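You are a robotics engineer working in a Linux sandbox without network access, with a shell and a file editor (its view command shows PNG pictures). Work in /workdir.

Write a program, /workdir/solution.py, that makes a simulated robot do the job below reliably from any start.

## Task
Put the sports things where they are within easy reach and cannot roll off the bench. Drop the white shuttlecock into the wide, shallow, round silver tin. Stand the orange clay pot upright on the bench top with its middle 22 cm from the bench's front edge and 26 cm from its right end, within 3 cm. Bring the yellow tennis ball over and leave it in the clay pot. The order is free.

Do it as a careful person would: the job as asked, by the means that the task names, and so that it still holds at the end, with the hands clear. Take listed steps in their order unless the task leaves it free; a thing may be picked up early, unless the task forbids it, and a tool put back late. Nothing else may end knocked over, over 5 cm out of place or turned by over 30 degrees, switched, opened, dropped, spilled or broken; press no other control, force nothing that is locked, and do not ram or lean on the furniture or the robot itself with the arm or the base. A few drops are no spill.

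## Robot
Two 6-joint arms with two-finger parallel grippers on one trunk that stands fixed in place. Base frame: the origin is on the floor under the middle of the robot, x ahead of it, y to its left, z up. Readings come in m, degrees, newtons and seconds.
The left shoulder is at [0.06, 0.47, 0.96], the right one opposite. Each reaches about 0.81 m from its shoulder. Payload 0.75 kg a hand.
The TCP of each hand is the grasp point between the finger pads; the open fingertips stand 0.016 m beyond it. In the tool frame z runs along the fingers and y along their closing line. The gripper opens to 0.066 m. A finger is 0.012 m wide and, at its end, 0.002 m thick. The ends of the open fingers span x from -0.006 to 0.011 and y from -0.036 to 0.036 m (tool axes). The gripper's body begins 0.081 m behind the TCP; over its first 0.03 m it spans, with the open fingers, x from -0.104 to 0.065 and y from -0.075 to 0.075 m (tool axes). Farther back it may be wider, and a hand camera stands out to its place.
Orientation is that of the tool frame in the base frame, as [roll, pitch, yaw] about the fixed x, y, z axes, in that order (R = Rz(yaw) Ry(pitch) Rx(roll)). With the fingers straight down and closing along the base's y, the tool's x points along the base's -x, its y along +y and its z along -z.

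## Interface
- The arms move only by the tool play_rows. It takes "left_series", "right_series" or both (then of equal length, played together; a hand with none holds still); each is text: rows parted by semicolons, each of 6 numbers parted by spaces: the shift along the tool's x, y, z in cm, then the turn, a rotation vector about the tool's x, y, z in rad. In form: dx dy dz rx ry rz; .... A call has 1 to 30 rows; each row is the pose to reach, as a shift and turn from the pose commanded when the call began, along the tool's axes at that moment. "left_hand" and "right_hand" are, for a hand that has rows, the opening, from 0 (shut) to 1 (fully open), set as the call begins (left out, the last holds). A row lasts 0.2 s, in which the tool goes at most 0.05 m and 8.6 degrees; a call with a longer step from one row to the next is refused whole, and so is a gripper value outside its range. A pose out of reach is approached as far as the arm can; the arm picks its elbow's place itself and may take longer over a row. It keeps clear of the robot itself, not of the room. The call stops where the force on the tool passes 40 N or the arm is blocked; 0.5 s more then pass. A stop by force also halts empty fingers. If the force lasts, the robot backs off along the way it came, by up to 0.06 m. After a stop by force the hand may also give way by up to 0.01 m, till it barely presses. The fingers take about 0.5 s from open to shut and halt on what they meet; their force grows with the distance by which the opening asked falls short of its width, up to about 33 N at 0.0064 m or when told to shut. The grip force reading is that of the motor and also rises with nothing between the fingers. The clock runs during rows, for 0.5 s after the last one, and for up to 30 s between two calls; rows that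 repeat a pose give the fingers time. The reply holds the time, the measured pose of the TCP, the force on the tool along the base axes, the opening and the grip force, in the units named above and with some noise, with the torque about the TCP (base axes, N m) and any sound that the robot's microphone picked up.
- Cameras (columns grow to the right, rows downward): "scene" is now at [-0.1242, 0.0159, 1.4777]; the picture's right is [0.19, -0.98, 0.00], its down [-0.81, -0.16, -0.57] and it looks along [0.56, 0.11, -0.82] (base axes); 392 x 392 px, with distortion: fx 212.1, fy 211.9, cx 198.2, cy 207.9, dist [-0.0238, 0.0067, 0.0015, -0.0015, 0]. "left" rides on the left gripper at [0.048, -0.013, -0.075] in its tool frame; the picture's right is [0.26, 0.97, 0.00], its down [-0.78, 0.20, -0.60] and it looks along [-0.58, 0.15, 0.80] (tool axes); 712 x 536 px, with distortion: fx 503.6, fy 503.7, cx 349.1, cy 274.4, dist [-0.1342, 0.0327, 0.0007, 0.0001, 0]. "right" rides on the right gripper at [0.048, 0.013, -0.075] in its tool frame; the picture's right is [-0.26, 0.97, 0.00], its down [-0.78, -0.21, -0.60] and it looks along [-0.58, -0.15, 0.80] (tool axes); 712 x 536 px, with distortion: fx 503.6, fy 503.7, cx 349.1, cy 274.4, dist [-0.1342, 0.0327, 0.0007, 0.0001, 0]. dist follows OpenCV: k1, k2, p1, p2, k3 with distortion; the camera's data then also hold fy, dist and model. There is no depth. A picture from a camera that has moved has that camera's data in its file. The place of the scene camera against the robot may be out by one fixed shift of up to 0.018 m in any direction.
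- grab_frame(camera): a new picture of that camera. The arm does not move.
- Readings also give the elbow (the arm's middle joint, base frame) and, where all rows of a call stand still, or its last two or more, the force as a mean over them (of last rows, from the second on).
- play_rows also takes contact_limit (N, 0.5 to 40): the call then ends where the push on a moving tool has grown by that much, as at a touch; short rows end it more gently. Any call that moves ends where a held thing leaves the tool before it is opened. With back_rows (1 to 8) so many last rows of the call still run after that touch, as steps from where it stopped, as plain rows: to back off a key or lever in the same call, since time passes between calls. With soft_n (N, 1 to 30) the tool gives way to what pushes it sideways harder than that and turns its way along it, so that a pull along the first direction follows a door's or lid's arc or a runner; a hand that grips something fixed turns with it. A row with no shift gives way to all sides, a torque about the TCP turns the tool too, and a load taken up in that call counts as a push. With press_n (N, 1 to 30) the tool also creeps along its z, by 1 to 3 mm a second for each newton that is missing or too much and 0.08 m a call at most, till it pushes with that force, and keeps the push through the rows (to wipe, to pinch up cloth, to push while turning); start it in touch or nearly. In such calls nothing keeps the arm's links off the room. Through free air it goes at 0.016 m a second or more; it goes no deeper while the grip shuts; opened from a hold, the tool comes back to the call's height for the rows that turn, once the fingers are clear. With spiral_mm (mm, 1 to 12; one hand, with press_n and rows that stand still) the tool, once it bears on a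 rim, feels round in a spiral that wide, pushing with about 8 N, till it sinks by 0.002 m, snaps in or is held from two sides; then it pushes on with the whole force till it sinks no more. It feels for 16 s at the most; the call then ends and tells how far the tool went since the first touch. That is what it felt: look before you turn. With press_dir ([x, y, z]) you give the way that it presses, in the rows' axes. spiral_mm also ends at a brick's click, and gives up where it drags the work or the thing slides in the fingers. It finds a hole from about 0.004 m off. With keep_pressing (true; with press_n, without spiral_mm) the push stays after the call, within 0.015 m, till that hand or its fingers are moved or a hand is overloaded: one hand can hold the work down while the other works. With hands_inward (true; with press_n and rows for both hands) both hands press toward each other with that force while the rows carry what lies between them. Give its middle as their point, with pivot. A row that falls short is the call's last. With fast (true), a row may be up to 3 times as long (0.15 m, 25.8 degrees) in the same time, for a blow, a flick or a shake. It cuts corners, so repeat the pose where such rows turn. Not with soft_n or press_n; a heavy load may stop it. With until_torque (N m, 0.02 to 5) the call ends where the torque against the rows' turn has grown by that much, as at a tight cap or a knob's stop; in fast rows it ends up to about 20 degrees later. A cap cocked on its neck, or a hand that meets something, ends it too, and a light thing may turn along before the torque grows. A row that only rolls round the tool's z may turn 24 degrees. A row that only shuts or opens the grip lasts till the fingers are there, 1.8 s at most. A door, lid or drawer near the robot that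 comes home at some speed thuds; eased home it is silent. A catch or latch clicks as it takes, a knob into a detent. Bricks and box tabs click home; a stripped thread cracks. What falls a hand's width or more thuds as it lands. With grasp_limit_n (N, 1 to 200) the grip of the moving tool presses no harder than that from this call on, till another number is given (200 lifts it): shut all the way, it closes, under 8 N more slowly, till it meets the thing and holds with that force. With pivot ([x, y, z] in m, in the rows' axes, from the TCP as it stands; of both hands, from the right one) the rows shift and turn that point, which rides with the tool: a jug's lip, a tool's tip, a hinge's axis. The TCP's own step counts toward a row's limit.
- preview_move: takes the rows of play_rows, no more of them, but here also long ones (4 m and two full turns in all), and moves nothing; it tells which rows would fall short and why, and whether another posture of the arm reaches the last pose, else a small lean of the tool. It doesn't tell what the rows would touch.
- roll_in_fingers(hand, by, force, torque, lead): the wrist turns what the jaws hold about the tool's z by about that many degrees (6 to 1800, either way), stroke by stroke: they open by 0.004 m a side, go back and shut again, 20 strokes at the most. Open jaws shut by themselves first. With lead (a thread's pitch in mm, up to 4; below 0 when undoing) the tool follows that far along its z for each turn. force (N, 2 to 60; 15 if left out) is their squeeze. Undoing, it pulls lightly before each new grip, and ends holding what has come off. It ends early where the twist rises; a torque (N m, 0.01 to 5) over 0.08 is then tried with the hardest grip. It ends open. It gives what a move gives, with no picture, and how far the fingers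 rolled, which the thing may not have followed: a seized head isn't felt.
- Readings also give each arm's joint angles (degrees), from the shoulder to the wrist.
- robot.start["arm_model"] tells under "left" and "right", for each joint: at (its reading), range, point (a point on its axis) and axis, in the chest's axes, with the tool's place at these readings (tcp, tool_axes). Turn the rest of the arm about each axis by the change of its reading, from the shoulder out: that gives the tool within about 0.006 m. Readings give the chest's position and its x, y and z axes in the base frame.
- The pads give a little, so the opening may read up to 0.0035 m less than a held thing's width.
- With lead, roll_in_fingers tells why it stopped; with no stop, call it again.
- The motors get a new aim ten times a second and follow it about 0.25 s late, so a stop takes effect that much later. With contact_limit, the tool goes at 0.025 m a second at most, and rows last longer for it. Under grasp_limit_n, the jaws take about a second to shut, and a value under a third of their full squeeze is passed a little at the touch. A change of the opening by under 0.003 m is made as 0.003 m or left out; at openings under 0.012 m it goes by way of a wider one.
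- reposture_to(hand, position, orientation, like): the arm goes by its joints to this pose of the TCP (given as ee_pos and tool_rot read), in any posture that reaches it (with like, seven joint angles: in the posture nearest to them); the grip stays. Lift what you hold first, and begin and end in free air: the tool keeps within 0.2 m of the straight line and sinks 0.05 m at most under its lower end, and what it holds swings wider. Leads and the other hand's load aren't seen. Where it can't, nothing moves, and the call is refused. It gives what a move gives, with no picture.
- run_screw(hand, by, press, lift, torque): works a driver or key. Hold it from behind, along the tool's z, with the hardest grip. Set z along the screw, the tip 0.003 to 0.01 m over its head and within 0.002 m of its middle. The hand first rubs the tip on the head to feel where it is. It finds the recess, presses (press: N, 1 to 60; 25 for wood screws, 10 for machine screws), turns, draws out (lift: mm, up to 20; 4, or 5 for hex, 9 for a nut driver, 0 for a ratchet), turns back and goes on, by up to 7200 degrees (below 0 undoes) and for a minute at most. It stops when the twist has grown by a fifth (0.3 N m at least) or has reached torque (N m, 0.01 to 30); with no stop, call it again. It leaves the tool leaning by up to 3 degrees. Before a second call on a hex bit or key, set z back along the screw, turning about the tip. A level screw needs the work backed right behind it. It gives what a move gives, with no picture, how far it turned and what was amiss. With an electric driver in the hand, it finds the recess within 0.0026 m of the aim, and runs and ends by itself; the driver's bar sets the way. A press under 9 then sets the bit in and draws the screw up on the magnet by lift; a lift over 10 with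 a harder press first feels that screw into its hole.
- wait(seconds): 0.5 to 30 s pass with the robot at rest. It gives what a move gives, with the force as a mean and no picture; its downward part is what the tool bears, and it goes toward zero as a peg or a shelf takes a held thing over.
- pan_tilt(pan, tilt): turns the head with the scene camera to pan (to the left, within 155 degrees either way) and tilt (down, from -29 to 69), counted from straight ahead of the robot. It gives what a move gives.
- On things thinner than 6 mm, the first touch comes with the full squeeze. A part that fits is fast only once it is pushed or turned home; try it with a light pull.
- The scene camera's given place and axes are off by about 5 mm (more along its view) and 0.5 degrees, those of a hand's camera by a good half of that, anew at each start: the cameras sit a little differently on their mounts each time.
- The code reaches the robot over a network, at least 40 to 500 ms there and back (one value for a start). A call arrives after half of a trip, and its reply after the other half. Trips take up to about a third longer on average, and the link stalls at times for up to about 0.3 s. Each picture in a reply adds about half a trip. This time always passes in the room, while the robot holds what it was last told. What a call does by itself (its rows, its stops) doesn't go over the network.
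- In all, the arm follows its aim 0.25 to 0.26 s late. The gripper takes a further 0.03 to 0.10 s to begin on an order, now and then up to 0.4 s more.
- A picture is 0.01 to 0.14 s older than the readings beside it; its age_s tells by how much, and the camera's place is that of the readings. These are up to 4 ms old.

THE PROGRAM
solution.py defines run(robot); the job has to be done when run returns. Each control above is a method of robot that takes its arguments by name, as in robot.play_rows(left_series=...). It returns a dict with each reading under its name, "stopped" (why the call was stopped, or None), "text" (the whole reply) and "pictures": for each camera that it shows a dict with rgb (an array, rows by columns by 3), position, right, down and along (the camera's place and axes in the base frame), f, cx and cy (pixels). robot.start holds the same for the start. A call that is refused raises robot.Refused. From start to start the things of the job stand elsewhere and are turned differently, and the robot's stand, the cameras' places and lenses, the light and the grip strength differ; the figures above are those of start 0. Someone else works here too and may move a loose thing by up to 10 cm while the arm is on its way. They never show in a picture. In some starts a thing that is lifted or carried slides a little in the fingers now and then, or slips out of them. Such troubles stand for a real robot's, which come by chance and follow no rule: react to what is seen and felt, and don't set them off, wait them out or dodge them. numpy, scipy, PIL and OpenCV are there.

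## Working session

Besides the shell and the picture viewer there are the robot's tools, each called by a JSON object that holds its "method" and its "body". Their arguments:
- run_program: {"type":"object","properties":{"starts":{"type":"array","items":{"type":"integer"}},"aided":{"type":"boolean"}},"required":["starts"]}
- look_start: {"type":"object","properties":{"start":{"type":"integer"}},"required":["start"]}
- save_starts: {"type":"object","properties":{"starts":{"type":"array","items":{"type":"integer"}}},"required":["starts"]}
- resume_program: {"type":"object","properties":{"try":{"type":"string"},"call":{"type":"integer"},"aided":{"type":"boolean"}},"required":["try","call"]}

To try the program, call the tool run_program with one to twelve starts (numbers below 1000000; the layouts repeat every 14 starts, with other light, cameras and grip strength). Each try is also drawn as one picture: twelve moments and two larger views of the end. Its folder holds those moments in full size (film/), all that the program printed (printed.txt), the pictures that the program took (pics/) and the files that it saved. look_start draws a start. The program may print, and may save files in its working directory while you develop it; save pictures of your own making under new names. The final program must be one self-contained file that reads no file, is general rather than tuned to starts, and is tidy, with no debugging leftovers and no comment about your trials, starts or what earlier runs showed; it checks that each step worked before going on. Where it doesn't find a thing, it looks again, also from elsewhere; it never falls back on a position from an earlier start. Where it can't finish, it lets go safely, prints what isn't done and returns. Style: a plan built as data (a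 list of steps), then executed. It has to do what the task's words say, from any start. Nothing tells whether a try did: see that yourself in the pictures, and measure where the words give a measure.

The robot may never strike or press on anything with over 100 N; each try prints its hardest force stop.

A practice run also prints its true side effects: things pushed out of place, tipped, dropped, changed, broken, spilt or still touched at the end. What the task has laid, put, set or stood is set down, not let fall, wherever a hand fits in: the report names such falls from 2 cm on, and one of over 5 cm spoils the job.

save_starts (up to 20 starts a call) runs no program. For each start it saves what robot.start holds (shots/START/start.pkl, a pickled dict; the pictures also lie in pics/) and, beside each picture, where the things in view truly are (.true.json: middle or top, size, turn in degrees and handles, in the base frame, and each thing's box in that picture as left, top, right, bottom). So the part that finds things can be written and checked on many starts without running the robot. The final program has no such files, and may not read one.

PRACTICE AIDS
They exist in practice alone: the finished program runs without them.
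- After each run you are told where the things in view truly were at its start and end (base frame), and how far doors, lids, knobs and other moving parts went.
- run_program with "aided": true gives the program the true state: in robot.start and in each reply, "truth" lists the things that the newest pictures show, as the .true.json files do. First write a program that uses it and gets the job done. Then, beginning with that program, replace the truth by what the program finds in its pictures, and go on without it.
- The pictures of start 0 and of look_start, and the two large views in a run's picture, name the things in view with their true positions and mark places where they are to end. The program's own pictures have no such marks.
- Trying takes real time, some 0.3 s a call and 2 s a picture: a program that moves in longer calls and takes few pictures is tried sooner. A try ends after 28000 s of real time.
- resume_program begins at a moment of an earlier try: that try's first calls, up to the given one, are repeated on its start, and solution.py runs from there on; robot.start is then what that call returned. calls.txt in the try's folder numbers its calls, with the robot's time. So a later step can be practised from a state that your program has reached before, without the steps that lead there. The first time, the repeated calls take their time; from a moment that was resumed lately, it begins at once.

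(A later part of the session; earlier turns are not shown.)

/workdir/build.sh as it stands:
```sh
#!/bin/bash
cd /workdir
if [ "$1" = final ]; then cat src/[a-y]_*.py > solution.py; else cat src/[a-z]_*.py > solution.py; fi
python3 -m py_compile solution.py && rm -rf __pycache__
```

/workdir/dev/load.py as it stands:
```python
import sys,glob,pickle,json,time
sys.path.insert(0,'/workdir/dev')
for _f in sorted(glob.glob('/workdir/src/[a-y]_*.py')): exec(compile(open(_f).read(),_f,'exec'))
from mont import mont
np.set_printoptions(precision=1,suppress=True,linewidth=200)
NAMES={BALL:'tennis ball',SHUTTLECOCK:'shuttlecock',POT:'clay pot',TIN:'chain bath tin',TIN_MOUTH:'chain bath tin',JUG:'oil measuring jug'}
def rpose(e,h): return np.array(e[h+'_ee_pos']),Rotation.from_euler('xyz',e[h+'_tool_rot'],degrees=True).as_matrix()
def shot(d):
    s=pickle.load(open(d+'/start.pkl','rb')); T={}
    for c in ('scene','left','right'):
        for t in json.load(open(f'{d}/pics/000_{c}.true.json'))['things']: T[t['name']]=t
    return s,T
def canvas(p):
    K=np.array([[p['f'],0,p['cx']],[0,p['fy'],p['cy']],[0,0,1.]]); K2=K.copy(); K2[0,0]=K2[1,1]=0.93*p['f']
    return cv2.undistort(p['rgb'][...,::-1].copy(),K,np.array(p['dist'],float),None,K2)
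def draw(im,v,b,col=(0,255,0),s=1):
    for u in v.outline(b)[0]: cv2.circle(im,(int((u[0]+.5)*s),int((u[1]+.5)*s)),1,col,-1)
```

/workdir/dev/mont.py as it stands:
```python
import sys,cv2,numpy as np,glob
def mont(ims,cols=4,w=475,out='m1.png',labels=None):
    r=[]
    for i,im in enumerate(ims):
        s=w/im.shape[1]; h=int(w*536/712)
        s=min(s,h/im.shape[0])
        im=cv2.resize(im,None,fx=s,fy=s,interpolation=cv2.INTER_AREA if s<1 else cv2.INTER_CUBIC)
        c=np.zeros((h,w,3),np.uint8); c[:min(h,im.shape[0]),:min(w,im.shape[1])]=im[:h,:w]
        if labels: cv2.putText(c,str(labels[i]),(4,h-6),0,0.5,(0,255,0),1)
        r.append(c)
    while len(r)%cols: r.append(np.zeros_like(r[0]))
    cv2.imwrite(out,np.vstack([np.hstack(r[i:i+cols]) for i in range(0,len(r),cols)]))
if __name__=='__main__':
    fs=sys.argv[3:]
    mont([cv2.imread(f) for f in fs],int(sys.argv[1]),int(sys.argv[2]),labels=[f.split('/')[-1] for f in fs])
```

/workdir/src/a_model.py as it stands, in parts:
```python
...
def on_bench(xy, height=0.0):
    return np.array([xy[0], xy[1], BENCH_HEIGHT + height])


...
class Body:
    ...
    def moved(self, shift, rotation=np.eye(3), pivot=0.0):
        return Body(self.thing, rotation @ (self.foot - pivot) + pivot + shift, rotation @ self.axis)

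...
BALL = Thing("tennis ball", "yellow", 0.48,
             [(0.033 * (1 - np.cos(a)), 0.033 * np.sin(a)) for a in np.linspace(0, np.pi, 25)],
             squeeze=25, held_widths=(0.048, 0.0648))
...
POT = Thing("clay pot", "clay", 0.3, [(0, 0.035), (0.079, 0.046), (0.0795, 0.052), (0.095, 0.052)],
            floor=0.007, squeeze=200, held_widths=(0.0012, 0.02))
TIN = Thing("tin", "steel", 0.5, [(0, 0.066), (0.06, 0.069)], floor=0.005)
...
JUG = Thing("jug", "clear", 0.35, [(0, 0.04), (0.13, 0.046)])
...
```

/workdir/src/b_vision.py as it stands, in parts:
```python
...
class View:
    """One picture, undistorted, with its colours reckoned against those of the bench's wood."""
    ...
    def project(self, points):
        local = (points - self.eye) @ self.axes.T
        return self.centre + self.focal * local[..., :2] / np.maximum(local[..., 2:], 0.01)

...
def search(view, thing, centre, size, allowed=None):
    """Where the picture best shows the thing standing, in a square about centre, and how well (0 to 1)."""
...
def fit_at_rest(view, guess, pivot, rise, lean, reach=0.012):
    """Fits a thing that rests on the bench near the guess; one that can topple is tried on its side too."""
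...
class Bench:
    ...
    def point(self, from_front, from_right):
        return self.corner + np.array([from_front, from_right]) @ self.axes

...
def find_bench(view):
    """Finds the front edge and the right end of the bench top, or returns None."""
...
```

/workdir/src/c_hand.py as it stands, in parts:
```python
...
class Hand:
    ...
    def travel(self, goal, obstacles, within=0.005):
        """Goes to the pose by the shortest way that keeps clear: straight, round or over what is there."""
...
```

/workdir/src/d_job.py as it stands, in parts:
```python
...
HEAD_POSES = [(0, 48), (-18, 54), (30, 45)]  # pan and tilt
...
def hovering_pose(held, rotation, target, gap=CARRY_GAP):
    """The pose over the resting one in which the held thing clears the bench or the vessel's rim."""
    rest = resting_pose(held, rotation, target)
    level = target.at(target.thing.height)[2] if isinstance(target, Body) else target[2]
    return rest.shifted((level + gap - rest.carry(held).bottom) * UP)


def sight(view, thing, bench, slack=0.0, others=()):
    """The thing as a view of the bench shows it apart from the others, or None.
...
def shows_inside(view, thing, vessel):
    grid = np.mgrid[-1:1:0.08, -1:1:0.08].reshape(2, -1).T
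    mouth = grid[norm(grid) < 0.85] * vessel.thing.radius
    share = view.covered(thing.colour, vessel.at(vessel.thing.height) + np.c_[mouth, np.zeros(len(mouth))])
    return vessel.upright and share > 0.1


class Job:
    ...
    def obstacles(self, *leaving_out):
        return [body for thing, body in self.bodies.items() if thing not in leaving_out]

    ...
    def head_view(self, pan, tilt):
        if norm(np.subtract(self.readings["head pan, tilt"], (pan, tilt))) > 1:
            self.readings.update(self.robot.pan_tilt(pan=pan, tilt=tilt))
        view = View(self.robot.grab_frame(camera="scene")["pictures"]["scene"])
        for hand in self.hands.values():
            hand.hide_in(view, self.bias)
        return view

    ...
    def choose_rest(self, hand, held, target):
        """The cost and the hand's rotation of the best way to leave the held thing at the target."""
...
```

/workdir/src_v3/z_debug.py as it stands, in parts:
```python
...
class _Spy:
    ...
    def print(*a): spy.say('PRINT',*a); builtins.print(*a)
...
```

View /workdir/m1.png

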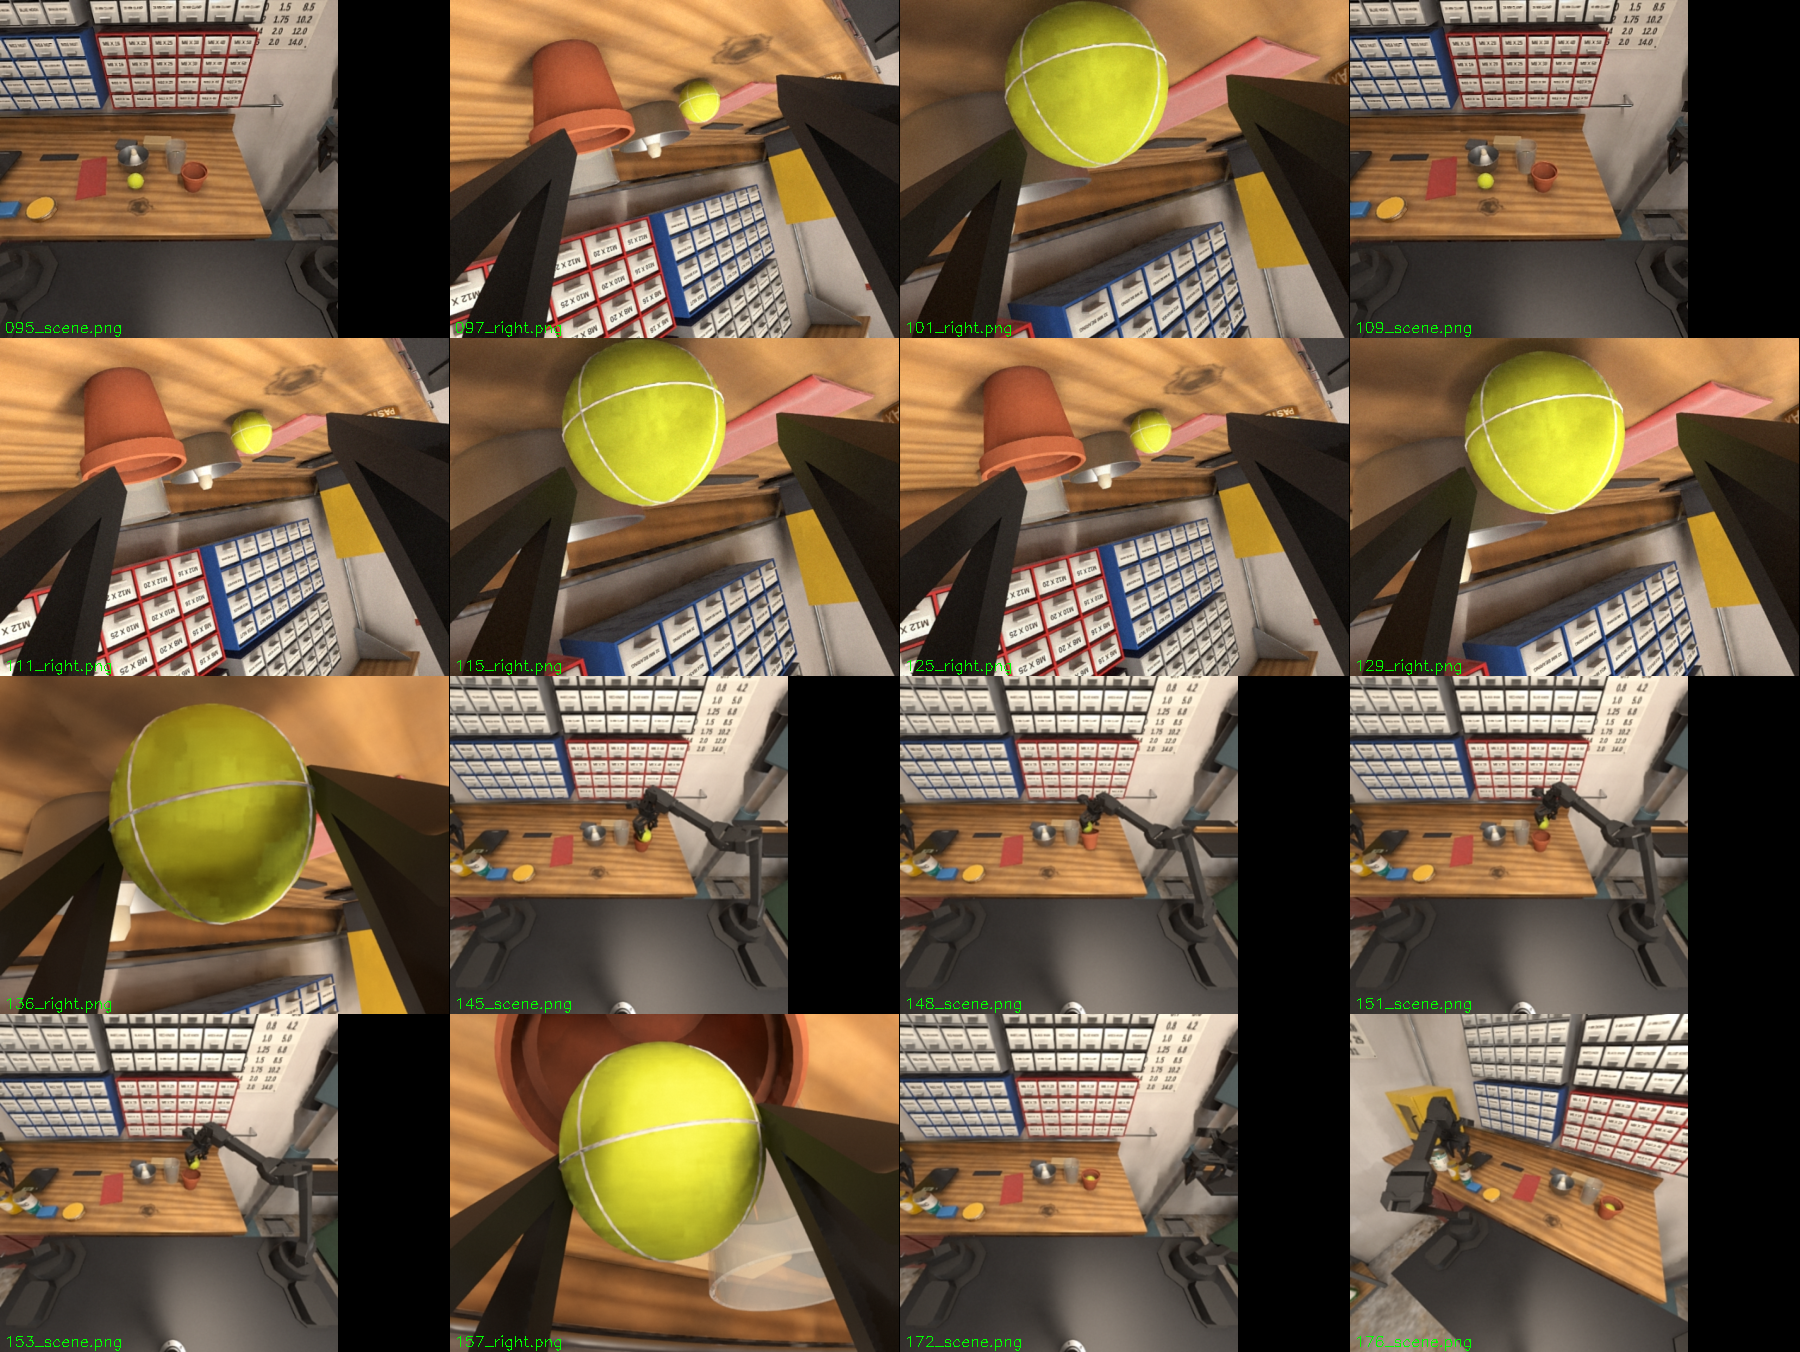

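```bash
cd /workdir && cat > dev/t22.py <<'EOF'
exec(open('/workdir/dev/load.py').read())
def pic(run,name):
    p=json.load(open(f'/workdir/runs/{run}/pics/{name}.json')); p['rgb']=cv2.imread(f'/workdir/runs/{run}/pics/{name}.png')[...,::-1].copy(); return p
if __name__=='__main__':
    run='014_start3005'
    B=find_bench(View(pic(run,'005_scene'))); print('mark',B.point(.22,.26)*1000)
    ims=[]
    for n in ('084','120','145','148','151','153','172','174','176','211'):
        p=pic(run,n+'_scene'); v=View(p); im=cv2.resize(canvas(p),None,fx=6,fy=6,interpolation=cv2.INTER_CUBIC)
        g,s=search(v,POT,B.point(.28,.55),.65,B.holds); m=fit_at_rest(v,g,g.foot,0,0)
        print(n,'score %.2f'%s,g.foot*1000,m.body.foot*1000,m.body.upright,'sup %.2f view %.2f'%(m.support,m.in_view),shows_inside(v,BALL,m.body), [bool(sight(v,t,B)) for t in (TIN,JUG,POT)])
        draw(im,v,m.body,s=6); c=(v.project(on_bench(B.point(.22,.26),0.06)[None])[0]*6).astype(int)
        ims.append(im[c[1]-220:c[1]+160,c[0]-250:c[0]+250])
    mont(ims,5,380,out='/workdir/m1.png')
EOF
python3 dev/t22.py
```

```text
mark [ 431.1 -106.2]
084 score 0.68 [420.  -93.7 860. ] [417.2 -92.4 860. ] True sup 1.00 view 1.00 False [True, True, True]
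120 score 0.69 [ 440.  -109.7  860. ] [ 437.  -107.3  860. ] True sup 1.00 view 1.00 False [True, True, True]
145 score 0.38 [ 484.  -113.7  860. ] [ 475.3 -135.8  894.2] False sup 0.72 view 1.00 False [True, True, True]
148 score 0.57 [ 536.  -109.7  860. ] [ 528.1 -108.5  860. ] True sup 0.93 view 1.00 False [True, True, True]
151 score 0.67 [ 524.  -113.7  860. ] [ 519.4 -112.4  860. ] True sup 1.00 view 1.00 False [True, True, True]
153 score 0.64 [ 520.  -113.7  860. ] [ 515.3 -111.7  860. ] True sup 1.00 view 1.00 False [True, True, True]
172 score 0.43 [ 516.  -109.7  860. ] [ 515.1 -111.2  860. ] True sup 1.00 view 1.00 False [True, True, True]
174 score 0.44 [ 520.  -109.7  860. ] [ 517.7 -111.   860. ] True sup 1.00 view 1.00 False [True, True, True]
176 score 0.45 [ 516.  -113.7  860. ] [ 513.8 -112.5  860. ] True sup 1.00 view 1.00 False [True, True, True]
211 score 0.42 [ 428.  -101.7  860. ] [ 431.3 -103.7  860. ] True sup 1.00 view 1.00 True [True, True, True]
```

View /workdir/m1.png

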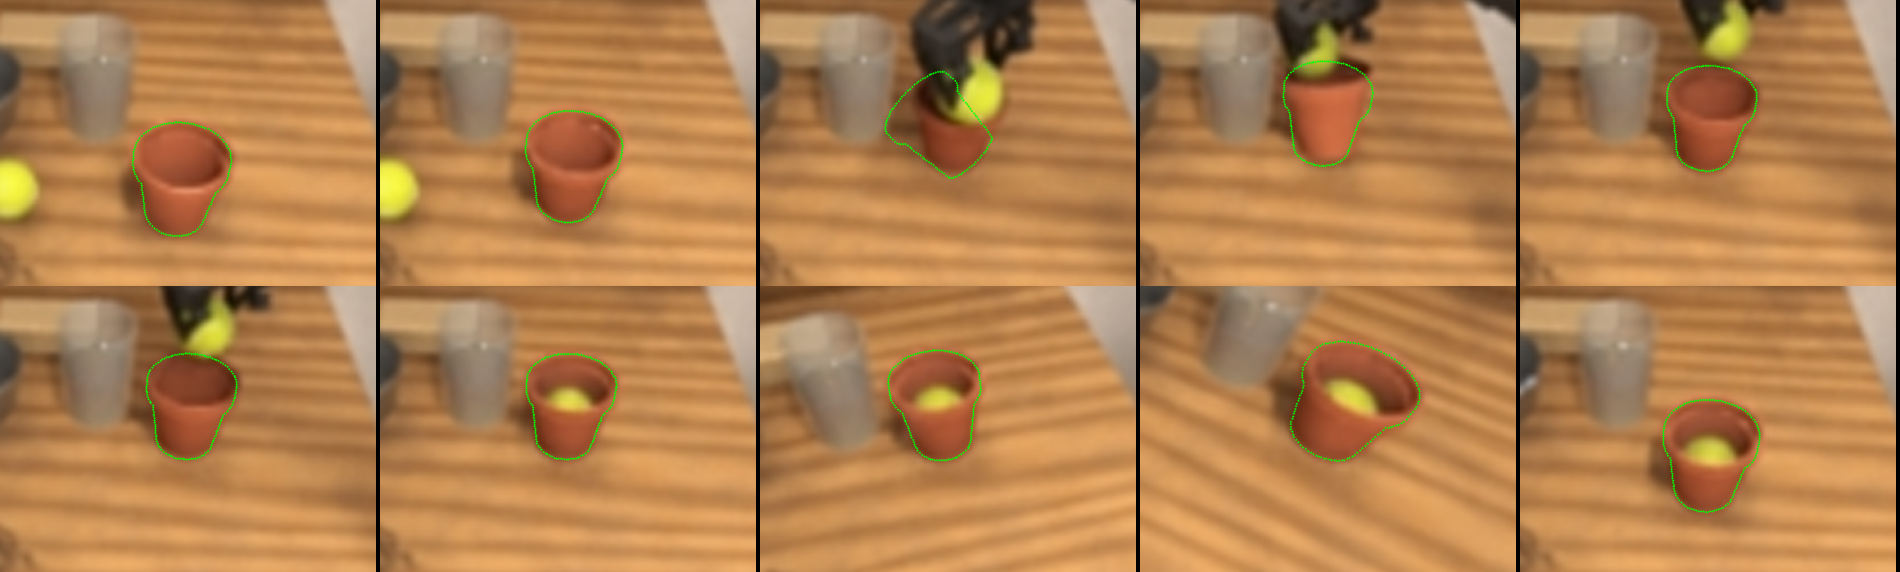

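```bash
cd /workdir && cat > dev/t23.py <<'EOF'
exec(open('/workdir/dev/t22.py').read().split("if __name__")[0])
import os,re
# head camera's error in the pot's place against the bench
rows=[]
for run in sorted(glob.glob('runs/009_*')+glob.glob('runs/01[0-2]*')):
    log,fits=pickle.load(open(run+'/log.pkl','rb'))
    sc=[e for e in log if e[1]=='scene']; B=find_bench(View(sc[0][2]))
    T=sc[-1][3]; b=sight(View(sc[-1][2]),POT,B)
    if not b: continue
    t=np.array(T['clay pot']['centre'][:2]); ty=min((0.3,0.35,0.4),key=lambda y:abs(y-0.44-t[1]))
    true=t-[0.41,ty-0.44]; seen=(b.foot[:2]-B.point(.22,.26))@B.axes.T
    rows.append(np.r_[true,seen,seen-true,B.corner-[0.19,ty-0.7],b.foot[:2]-t]*1000); print(run[5:],ty,rows[-1],'ang',np.degrees([B.axes[0,1],-B.axes[1,0]]))
r=np.array(rows); print('mean',r.mean(0)); print('std',r.std(0)); print('max',abs(r).max(0))
EOF
python3 dev/t23.py
```

```text
009_start203 0.3 [ 5.   1.   4.6 -0.2 -0.4 -1.2 17.2 -0.2 17.2 -0.1] ang [ 0.4 -0.1]
009_start204 0.35 [ 6.   4.   4.3  5.8 -1.7  1.8 10.   1.6  8.2  7. ] ang [ 0.9 -0. ]
009_start205 0.35 [ 8.   4.   1.2  3.7 -6.8 -0.3 11.1 -7.   4.5 -4.8] ang [ 0.7 -0. ]
009_start206 0.4 [-6.  -0.  -7.3  0.9 -1.3  0.9 -5.2 -3.  -6.2 -0.6] ang [ 0.4 -0.1]
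009_start207 0.3 [ 9.  -1.   6.7  0.  -2.3  1.   7.9 -0.1  6.7  2.3] ang [ 0.4 -0.2]
009_start208 0.4 [-3.  -1.  -2.3  0.6  0.7  1.6  6.1  8.4  7.2 11.7] ang [ 0.5 -0.1]
009_start209 0.35 [ -6.   -1.   -6.2   2.9  -0.2   3.9  21.1 -11.7  20.7  -7.3] ang [0.1 0. ]
009_start210 0.4 [-9.  -4.  -7.7  0.1  1.3  4.1 14.9 -0.3 17.4  5.2] ang [ 0.3 -0.3]
010_start1002 0.35 [ 8.   5.   5.2  6.2 -2.8  1.2 14.   2.5 11.9  5.2] ang [ 0.4 -0.2]
010_start1003 0.35 [-2.  -2.   0.9  3.3  2.9  5.3  1.  -8.2  3.8 -1. ] ang [0.5 0. ]
010_start1004 0.4 [-6.   6.  -3.5  8.8  2.5  2.8 -0.8 -6.9  4.3 -3.8] ang [ 0.1 -0.6]
010_start1005 0.3 [-2.  -3.  -1.2 -1.7  0.8  1.3 13.3 -2.6 13.6  1.1] ang [0.6 0.1]
010_start1006 0.4 [ -1.   -0.   -1.3   2.7  -0.3   2.7  11.  -10.1  10.5  -6.3] ang [0.3 0. ]
010_start1007 0.35 [ 1.  -3.  -0.3 -1.  -1.3  2.  19.5 -5.2 15.9  1. ] ang [1.1 0.5]
010_start1008 0.4 [2.  2.  2.4 3.6 0.4 1.6 4.  1.4 4.2 5.6] ang [0.7 0. ]
010_start1009 0.35 [ 4.   6.   1.6  7.  -2.4  1.   4.  -8.4  3.  -5.3] ang [ 0.5 -0.3]
010_start1010 0.3 [ 2.  -2.   4.5  1.8  2.5  3.8  6.7 -1.2  6.3  4.8] ang [0.6 0.6]
010_start1011 0.3 [-7.  -3.  -7.7 -0.2 -0.7  2.8 -3.3 -7.1 -1.8 -4.3] ang [-0.  -0.5]
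010_start1012 0.4 [-1.  -4.  -2.1 -2.1 -1.1  1.9  9.2 -9.3 10.6 -8. ] ang [-0.2 -0.6]
010_start1013 0.3 [ 5.   7.   5.7  6.4  0.7 -0.6  2.5 -5.8  3.4 -5. ] ang [ 0.4 -0.1]
011_start1004 0.4 [-14.   -5.  -14.6  -3.   -0.6   2.   -0.7  -6.8   1.6  -4.4] ang [ 0.  -0.6]
011_start1010 0.3 [ 2.  -3.   3.3  1.4  1.3  4.4  7.  -1.   5.8  5.6] ang [0.6 0.5]
011_start2001 0.35 [-15.    0.   -9.9   4.9   5.1   4.9  18.1  -6.7  24.6   0.3] ang [ 0.5 -0.3]
011_start2002 0.4 [ 9.   2.   3.7  1.9 -5.3 -0.1 15.5  8.7  9.9 10.6] ang [0.5 0.1]
011_start2003 0.35 [-4.  -3.  -2.   0.5  2.   3.5  2.3  0.2  4.1  6.7] ang [0.8 0. ]
011_start2004 0.3 [ 4.  -1.   4.  -0.5 -0.   0.5 12.4  6.4 14.7  8. ] ang [ 0.3 -0.5]
011_start2005 0.3 [ 12.    6.    6.4   2.1  -5.6  -3.9 -11.8  10.  -18.2   9.4] ang [0.9 0.2]
011_start2006 0.4 [-1.  -8.  -0.8 -5.3  0.2  2.7  7.7 -0.6  6.8  5.5] ang [0.9 0.3]
011_start2007 0.3 [-3.   7.  -5.8  5.2 -2.8 -1.8 10.9 -4.5  9.5 -6.7] ang [-0.1 -0.3]
011_start2008 0.35 [ 6.   2.   4.2  5.5 -1.8  3.5 -0.8 -3.2 -2.8  3. ] ang [0.7 0. ]
011_start2009 0.3 [10.  -1.   7.8 -0.3 -2.2  0.7  1.5 -2.8 -4.   3.2] ang [1.4 0.7]
011_start2010 0.35 [  2.    0.    1.2   3.4  -0.8   3.4  -0.4 -12.1  -0.6  -6.9] ang [ 0.5 -0.1]
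012_start1004 0.4 [-7.   4.  -6.9  6.3  0.1  2.3 -1.  -6.6  1.8 -4.2] ang [ 0.  -0.6]
012_start2006 0.4 [ 1.  -4.   1.7 -0.9  0.7  3.1  7.9 -1.1  8.1  5.7] ang [1.  0.1]
012_start2011 0.35 [  7.    5.    6.7   7.9  -0.3   2.9   7.9 -12.8   6.   -4.6] ang [1.4 0.3]
012_start2012 0.4 [ 5.   2.   3.4  4.  -1.6  2.   8.8  7.   4.  14.1] ang [1.3 0.7]
012_start2013 0.3 [-5.  -1.  -3.4  2.   1.6  3.  16.4 -4.7 18.   1.4] ang [ 0.8 -0. ]
012_start2014 0.4 [-6.  -2.   0.1  3.9  6.1  5.9 18.2  8.6 22.  17. ] ang [0.7 0.5]
mean [ 0.3  0.3 -0.1  2.3 -0.4  2.   7.5 -2.5  7.2  1.6]
std [6.5 3.7 5.2 3.2 2.5 2.  7.5 6.  8.3 6.4]
max [15.   8.  14.6  8.8  6.8  5.9 21.1 12.8 24.6 17. ]
```

```bash
cd /workdir && cat > dev/t24.py <<'EOF'
exec(open('/workdir/dev/t22.py').read().split("if __name__")[0])
import os
for run,t,ty in (('014_start3005',(403,-97),.35),('014_start3006',(393,-36),.4),('014_start3003',(418,-143),.3),('014_start3008',(415,-33),.4)):
    names=[os.path.basename(f)[:-4] for f in sorted(glob.glob(f'runs/{run}/pics/*_scene.png'))]
    for n in names[1:]:
        p=pic(run,n); B=find_bench(View(p))
        print(run,n,np.round(p['along'],4).tolist(),B and (B.point(.22,.26)*1000,B.corner*1000,np.degrees([B.axes[0,1],-B.axes[1,0]])))
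    print('  pot',sight(View(p),POT,B).foot*1000,'true',t,'true off',np.array(t)-[410,ty*1000-440])
EOF
python3 dev/t24.py; python3 - <<'EOF'
exec(open('/workdir/dev/t22.py').read().split("if __name__")[0])
p=pic('014_start3005','005_scene'); v=View(p); B=find_bench(v); im=cv2.resize(canvas(p),None,fx=5,fy=5,interpolation=cv2.INTER_CUBIC)
for pts in ([B.point(0,l) for l in np.arange(0,1,.02)],[B.point(b,0) for b in np.arange(0,.56,.02)]):
    for u in v.project(np.array([on_bench(q) for q in pts])): cv2.circle(im,(int((u[0]+.5)*5),int((u[1]+.5)*5)),2,(0,255,0),-1)
cv2.imwrite('/workdir/m1.png',im[600:1500,100:1700])
EOF
```

```text
014_start3005 005_scene [0.6693, 0.0004, -0.743] (array([ 431.1, -106.2]), array([ 212.1, -368.3]), array([0.5, 0.2]))
014_start3005 027_scene [0.6693, 0.0004, -0.743] (array([ 431.7, -106.6]), array([ 212.3, -369.1]), array([0.6, 0.1]))
014_start3005 046_scene [0.6693, 0.0004, -0.743] (array([ 431.9, -106.2]), array([ 212.6, -368.5]), array([0.6, 0.1]))
014_start3005 084_scene [0.6693, 0.0004, -0.743] (array([ 431.8, -106.2]), array([ 212.6, -368.5]), array([0.6, 0.2]))
014_start3005 120_scene [0.6693, 0.0004, -0.743] (array([ 431. , -106.3]), array([ 211.9, -368.6]), array([0.6, 0.2]))
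014_start3005 145_scene [0.6693, 0.0004, -0.743] (array([ 431.9, -104. ]), array([ 212.8, -365. ]), array([0.3, 0.2]))
014_start3005 148_scene [0.6693, 0.0004, -0.743] (array([ 430.9, -104.4]), array([ 212.2, -367.4]), array([0.8, 0.3]))
014_start3005 151_scene [0.6693, 0.0004, -0.743] (array([ 431.9, -104.3]), array([ 213.1, -367.1]), array([0.7, 0.2]))
014_start3005 153_scene [0.6693, 0.0004, -0.743] (array([ 432. , -103.8]), array([ 213.1, -365.6]), array([0.5, 0.3]))
014_start3005 172_scene [0.6693, 0.0004, -0.743] (array([ 431.7, -106.4]), array([ 212.6, -368.8]), array([0.6, 0.2]))
014_start3005 174_scene [0.558, -0.1814, -0.8097] (array([ 433. , -106.7]), array([ 213.1, -369.2]), array([0.7, 0. ]))
014_start3005 176_scene [0.613, 0.3522, -0.7072] (array([ 431.4, -106.1]), array([ 211.2, -366.8]), array([ 0.2, -0. ]))
014_start3005 211_scene [0.6691, -0.0004, -0.7432] (array([ 431.5, -106.2]), array([ 211.4, -368.8]), array([ 0.7, -0. ]))
  pot [ 431.2 -103.7  860. ] true (403, -97) true off [-7. -7.]
014_start3006 005_scene [0.6684, 0.0005, -0.7438] (array([431.9, -40.9]), array([ 212.8, -303.3]), array([0.6, 0.2]))
014_start3006 027_scene [0.6684, 0.0005, -0.7438] (array([430.8, -41.1]), array([ 211.6, -303.7]), array([0.7, 0.2]))
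014_start3006 047_scene [0.6684, 0.0005, -0.7438] (array([430.8, -41. ]), array([ 211.7, -303.4]), array([0.6, 0.2]))
014_start3006 087_scene [0.6684, 0.0005, -0.7438] (array([430.8, -41. ]), array([ 211.6, -303.4]), array([0.6, 0.2]))
014_start3006 110_scene [0.6684, 0.0005, -0.7438] (array([430.9, -39.7]), array([ 211.9, -301.4]), array([0.4, 0.2]))
014_start3006 135_scene [0.6684, 0.0005, -0.7438] (array([430.8, -41.2]), array([ 211.7, -303.9]), array([0.7, 0.2]))
  pot [418.  -32.6 860. ] true (393, -36) true off [-17.   4.]
014_start3003 005_scene [0.6705, -0.0016, -0.7419] (array([ 411.7, -126.4]), array([ 192.7, -390.7]), array([1.1, 0.2]))
014_start3003 020_scene [0.6705, -0.0016, -0.7419] (array([ 412.6, -126.4]), array([ 193.5, -390.8]), array([1.2, 0.2]))
014_start3003 044_scene [0.6705, -0.0016, -0.7419] (array([ 412.8, -126.6]), array([ 193.7, -390.9]), array([1.1, 0.2]))
014_start3003 063_scene [0.6705, -0.0016, -0.7419] (array([ 412.4, -126.3]), array([ 193.1, -390.8]), array([1.2, 0.1]))
014_start3003 098_scene [0.6705, -0.0016, -0.7419] (array([ 411.7, -126.5]), array([ 192.5, -390.7]), array([1.1, 0.2]))
014_start3003 125_scene [0.6705, -0.0016, -0.7419] (array([ 412.4, -125.4]), array([ 193.1, -388.4]), array([0.8, 0.1]))
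014_start3003 145_scene [0.6705, -0.0016, -0.7419] (array([ 412.7, -126.3]), array([ 193.7, -390.5]), array([1.1, 0.2]))
  pot [ 417.8 -130.6  860. ] true (418, -143) true off [ 8. -3.]
014_start3008 005_scene [0.671, -0.0013, -0.7415] (array([422.2, -37.2]), array([ 201.6, -300. ]), array([ 0.7, -0.1]))
014_start3008 019_scene [0.671, -0.0012, -0.7415] (array([422.2, -37.3]), array([ 201.7, -300.3]), array([ 0.8, -0.1]))
014_start3008 042_scene [0.671, -0.0012, -0.7415] (array([421.3, -37.8]), array([ 200.7, -300.2]), array([ 0.6, -0.1]))
014_start3008 062_scene [0.671, -0.0012, -0.7415] (array([422.2, -37.3]), array([ 201.6, -300.2]), array([ 0.8, -0.1]))
014_start3008 088_scene [0.671, -0.0013, -0.7415] (array([422.3, -37.5]), array([ 201.5, -299.7]), array([ 0.6, -0.2]))
014_start3008 124_scene [0.671, -0.0013, -0.7415] (array([422.2, -37.4]), array([ 201.6, -300.1]), array([ 0.7, -0.1]))
014_start3008 150_scene [0.671, -0.0012, -0.7415] (array([421.3, -36.1]), array([ 200.7, -297.4]), array([ 0.3, -0.1]))
014_start3008 173_scene [0.671, -0.0013, -0.7415] (array([422.2, -37.3]), array([ 201.7, -299.7]), array([ 0.6, -0.1]))
  pot [423.2 -31.5 860. ] true (415, -33) true off [5. 7.]
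```

View /workdir/m1.png

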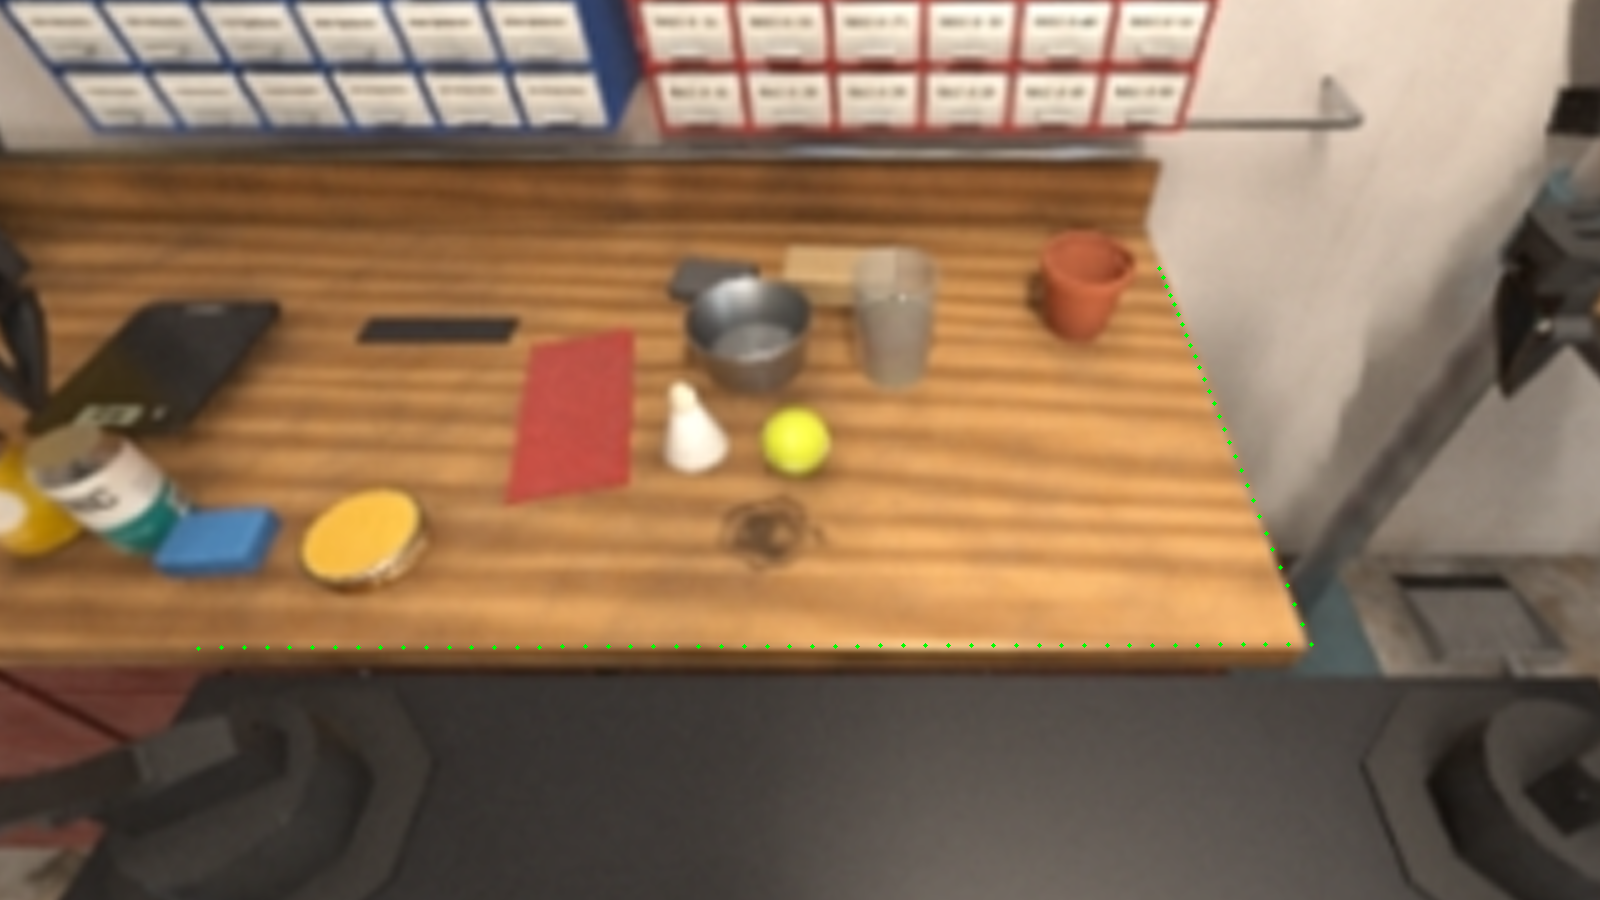

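```bash
cd /workdir && cp -r src src_v4 && cat > hooks/sweep.py <<'EOF'

def _prelude(spy):
    """dev only: pictures with the hand beside the vessel"""
    _lu=Job.line_up; rec=[]
    def lu(j,hand,vessel):
        rot=_lu(j,hand,vessel)
        for r,a in [(0.085,a) for a in range(0,360,45)]+[(0.045,a) for a in range(0,360,90)]:
            b=j.bodies[vessel].moved(r*np.array([np.cos(np.radians(a)),np.sin(np.radians(a)),0]))
            keep=j.bodies[vessel]; c,ro=j.choose_rest(hand,hand.held,b)
            if ro is None: continue
            hand.travel(hovering_pose(hand.held,ro,b),j.obstacles(),0.008)
            v=j.head_view(*HEAD_POSES[0]); i=len(spy.log)-1
            rec.append((i,vessel.name,hand.side,r,a,hand.held.thing.name,hand.held.foot,hand.held.axis,j.bias,j.sighted[vessel].foot,j.bench.corner,j.bench.axes))
            spy.say('SWEEP',vessel.name,r,a)
        _pk.dump(rec,open('sweep.pkl','wb'))
        return _lu(j,hand,vessel)
    Job.line_up=lu
EOF
cp hooks/sweep.py src/z_hook.py; ./build.sh
```

```text
(no output)
```

{"method": "run_program", "body": {"starts": [3001,3004,3005,3007], "aided": true}}

```text
start 3001: the program ran to its end; ended at 250 s after 173 calls; force stops 0; side effects: none; picture: runs/015_start3001/film.png
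truly, at the start (base frame, m): shuttlecock middle [0.385, 0.114, 0.902], turned 49.0 degrees; chain bath tin middle [0.52, 0.127, 0.89], turned -90.0 degrees; clay pot middle [0.599, -0.262, 0.907], turned -78.0 degrees; parts bench top top [0.43, 0.3, 0.86], turned -90.0 degrees; tennis ball middle [0.39, 0.002, 0.893], turned -24.0 degrees; oil measuring jug middle [0.54, -0.033, 0.925], turned -90.0 degrees; shop rag middle [0.47, 0.301, 0.861], its own corners [[0.339, 0.335, 0.861], [0.34, 0.333, 0.863], [0.575, 0.38, 0.863], [0.575, 0.382, 0.861]], 52% lying open
truly, at the end (base frame, m): shuttlecock middle [0.516, 0.129, 0.906], turned 64.0 degrees; chain bath tin middle [0.52, 0.127, 0.89], turned -90.0 degrees; clay pot middle [0.41, -0.141, 0.907], turned -59.0 degrees; parts bench top top [0.43, 0.3, 0.86], turned -90.0 degrees; tennis ball middle [0.408, -0.142, 0.898], turned 10.0 degrees; empty soda can middle [0.31, 0.65, 0.921], turned -90.0 degrees; wax pad middle [0.288, 0.575, 0.874]; wax tin middle [0.29, 0.44, 0.873], turned -90.0 degrees; empty soda can middle [0.31, 0.75, 0.921], turned -90.0 degrees
truly, parts that move: angles drawer slides from 0 (shut) to 408 (open) mm: 0 at the start, 0 to 0 on the way, 0 at the end; M12 x 16 drawer slides from 0 (shut) to 115 (open) mm: 0 at the start, 0 to 0 on the way, 0 at the end; M12 x 20 drawer slides from 0 (shut) to 115 (open) mm: 0 at the start, 0 to 0 on the way, 0 at the end; M10 x 16 drawer slides from 0 (shut) to 115 (open) mm: 0 at the start, 0 to 0 on the way, 0 at the end; M10 x 20 drawer slides from 0 (shut) to 115 (open) mm: 0 at the start, 0 to 0 on the way, 0 at the end; M12 x 25 drawer slides from 0 (shut) to 115 (open) mm: 0 at the start, 0 to 0 on the way, 0 at the end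; M8 x 16 drawer slides from 0 (shut) to 115 (open) mm: 0 at the start, 0 to 0 on the way, 0 at the end; M10 x 25 drawer slides from 0 (shut) to 115 (open) mm: 0 at the start, 0 to 0 on the way, 0 at the end
All done.

start 3004: the program ran to its end; ended at 425 s after 240 calls; force stops 0; side effects: none; picture: runs/015_start3004/film.png
truly, at the start (base frame, m): shuttlecock middle [0.26, 0.186, 0.902], turned 55.0 degrees; chain bath tin middle [0.543, 0.17, 0.89], turned 96.0 degrees; clay pot middle [0.46, -0.238, 0.907], turned 91.0 degrees; parts bench top top [0.43, 0.35, 0.86], turned -90.0 degrees; tennis ball middle [0.411, 0.147, 0.893], turned 85.0 degrees; oil measuring jug middle [0.519, -0.02, 0.925], turned -90.0 degrees; shop rag middle [0.47, 0.351, 0.861], its own corners [[0.339, 0.385, 0.861], [0.34, 0.383, 0.863], [0.575, 0.43, 0.863], [0.575, 0.432, 0.861]], 52% lying open
truly, at the end (base frame, m): shuttlecock middle [0.551, 0.17, 0.906], turned 80.0 degrees; chain bath tin middle [0.543, 0.17, 0.89], turned 96.0 degrees; clay pot middle [0.41, -0.087, 0.907], turned 103.0 degrees; parts bench top top [0.43, 0.35, 0.86], turned -90.0 degrees; tennis ball middle [0.409, -0.086, 0.898], turned 72.0 degrees; empty soda can middle [0.31, 0.7, 0.921], turned -90.0 degrees; wax pad middle [0.288, 0.625, 0.874]; wax tin middle [0.29, 0.49, 0.873], turned -90.0 degrees; shop rag middle [0.47, 0.351, 0.861], its own corners [[0.339, 0.385, 0.861], [0.34, 0.383, 0.863], [0.575, 0.43, 0.863], [0.575, 0.432, 0.861]], 52% lying open
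truly, parts that move: angles drawer slides from 0 (shut) to 408 (open) mm: 0 at the start, 0 to 0 on the way, 0 at the end; M12 x 16 drawer slides from 0 (shut) to 115 (open) mm: 0 at the start, 0 to 0 on the way, 0 at the end; M12 x 20 drawer slides from 0 (shut) to 115 (open) mm: 0 at the start, 0 to 0 on the way, 0 at the end; M10 x 16 drawer slides from 0 (shut) to 115 (open) mm: 0 at the start, 0 to 0 on the way, 0 at the end; M10 x 20 drawer slides from 0 (shut) to 115 (open) mm: 0 at the start, 0 to 0 on the way, 0 at the end; 32 mm bearing drawer slides from 0 (shut) to 115 (open) mm: 0 at the start, 0 to 0 on the way, 0 at the end; M12 x 25 drawer slides from 0 (shut) to 115 (open) mm: 0 at the start, 0 to 0 on the way, 0 at the end; M8 x 16 drawer slides from 0 (shut) to 115 (open) mm: 0 at the start, 0 to 0 on the way, 0 at the end
Setback: the tennis ball is not where the hand came to take it
Setback: the tennis ball is not where the hand came to take it
Setback: the tennis ball is not where the hand came to take it
Setback: the tennis ball is not where the hand came to take it
Setback: the tennis ball is not where the hand came to take it
All done.

start 3005: the program ran to its end; ended at 333 s after 218 calls; force stops 1, the hardest at 40 N; side effects: none; picture: runs/015_start3005/film.png
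truly, at the start (base frame, m): shuttlecock middle [0.417, 0.211, 0.902], turned 47.0 degrees; chain bath tin middle [0.555, 0.165, 0.89], turned -3.0 degrees; clay pot middle [0.615, -0.215, 0.907], turned -49.0 degrees; parts bench top top [0.43, 0.35, 0.86], turned -90.0 degrees; tennis ball middle [0.395, 0.102, 0.893], turned 1.0 degrees; oil measuring jug middle [0.54, 0.003, 0.925], turned -90.0 degrees; shop rag middle [0.47, 0.351, 0.861], its own corners [[0.339, 0.385, 0.861], [0.34, 0.383, 0.863], [0.575, 0.43, 0.863], [0.575, 0.432, 0.861]], 52% lying open; angles drawer middle [0.416, -0.02, 0.723], slid to 0.0 (shut 0.0, open 0.408)
truly, at the end (base frame, m): shuttlecock middle [0.562, 0.167, 0.906], turned 47.0 degrees; chain bath tin middle [0.555, 0.165, 0.89], turned -3.0 degrees; clay pot middle [0.399, -0.095, 0.907], turned -2.0 degrees; parts bench top top [0.43, 0.35, 0.86], turned -90.0 degrees; tennis ball middle [0.401, -0.095, 0.898], turned -14.0 degrees; empty soda can middle [0.31, 0.7, 0.921], turned -90.0 degrees; wax pad middle [0.288, 0.625, 0.874]; wax tin middle [0.29, 0.49, 0.873], turned -90.0 degrees; empty soda can middle [0.31, 0.8, 0.921], turned -90.0 degrees; shop rag middle [0.47, 0.351, 0.861], its own corners [[0.339, 0.385, 0.861], [0.34, 0.383, 0.863], [0.575, 0.43, 0.863], [0.575, 0.432, 0.861]], 52% lying open
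truly, parts that move: angles drawer slides from 0 (shut) to 408 (open) mm: 0 at the start, 0 to 0 on the way, 0 at the end; drill press chuck guard turns from 0 (shut) to 100 (open) degrees: 0 at the start, 0 to 0 on the way, 0 at the end; knobs drawer slides from 0 (shut) to 408 (open) mm: 0 at the start, 0 to 0 on the way, 0 at the end; M12 x 16 drawer slides from 0 (shut) to 115 (open) mm: 0 at the start, 0 to 0 on the way, 0 at the end; M12 x 20 drawer slides from 0 (shut) to 115 (open) mm: 0 at the start, 0 to 0 on the way, 0 at the end; 32 mm bearing drawer slides from 0 (shut) to 115 (open) mm: 0 at the start, 0 to 0 on the way, 0 at the end; M10 x 16 drawer slides from 0 (shut) to 115 (open) mm: 0 at the start, 0 to 0 on the way, 0 at the end; M10 x 20 drawer slides from 0 (shut) to 115 (open) mm: 0 at the start, 0 to 0 on the way, 0 at the end
Setback: the clay pot is not where the hand came to take it
Setback: the right hand was stopped: stopped in row 3 (right hand): the force on the tool passed its limit at 40 N (the readings are from after the stop); the commanded pose is now the measured one
All done.

start 3007: the program ran to its end; ended at 269 s after 169 calls; force stops 0; side effects: none; picture: runs/015_start3007/film.png
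truly, at the start (base frame, m): shuttlecock middle [0.393, 0.105, 0.902], turned 148.0 degrees; chain bath tin middle [0.52, 0.116, 0.89], turned -90.0 degrees; clay pot middle [0.617, -0.253, 0.907], turned -50.0 degrees; parts bench top top [0.43, 0.3, 0.86], turned -90.0 degrees; tennis ball middle [0.422, -0.007, 0.893], turned -91.0 degrees; oil measuring jug middle [0.54, -0.044, 0.925], turned -90.0 degrees; shop rag middle [0.47, 0.301, 0.861], its own corners [[0.339, 0.335, 0.861], [0.34, 0.333, 0.863], [0.575, 0.38, 0.863], [0.575, 0.382, 0.861]], 52% lying open; wax tin middle [0.29, 0.44, 0.873], turned -90.0 degrees
truly, at the end (base frame, m): shuttlecock middle [0.526, 0.108, 0.882], turned 9.0 degrees; chain bath tin middle [0.52, 0.116, 0.89], turned -90.0 degrees; clay pot middle [0.42, -0.138, 0.907], turned -36.0 degrees; parts bench top top [0.43, 0.3, 0.86], turned -90.0 degrees; tennis ball middle [0.42, -0.138, 0.898], turned -56.0 degrees; empty soda can middle [0.31, 0.65, 0.921], turned -90.0 degrees; wax pad middle [0.288, 0.575, 0.874]; wax tin middle [0.29, 0.44, 0.873], turned -90.0 degrees; empty soda can middle [0.31, 0.75, 0.921], turned -90.0 degrees
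truly, parts that move: angles drawer slides from 0 (shut) to 408 (open) mm: 0 at the start, 0 to 0 on the way, 0 at the end; M12 x 16 drawer slides from 0 (shut) to 115 (open) mm: 0 at the start, 0 to 0 on the way, 0 at the end; M12 x 20 drawer slides from 0 (shut) to 115 (open) mm: 0 at the start, 0 to 0 on the way, 0 at the end; M12 x 25 drawer slides from 0 (shut) to 115 (open) mm: 0 at the start, 0 to 0 on the way, 0 at the end; M10 x 16 drawer slides from 0 (shut) to 115 (open) mm: 0 at the start, 0 to 0 on the way, 0 at the end; M10 x 20 drawer slides from 0 (shut) to 115 (open) mm: 0 at the start, 0 to 0 on the way, 0 at the end; M10 x 25 drawer slides from 0 (shut) to 115 (open) mm: 0 at the start, 0 to 0 on the way, 0 at the end; M8 x 20 drawer slides from 0 (shut) to 115 (open) mm: 0 at the start, 0 to 0 on the way, 0 at the end
Setback: the shuttlecock slipped out of the fingers
Setback: the clay pot slipped out of the fingers
Setback: the tennis ball slipped out of the fingers
All done.
```

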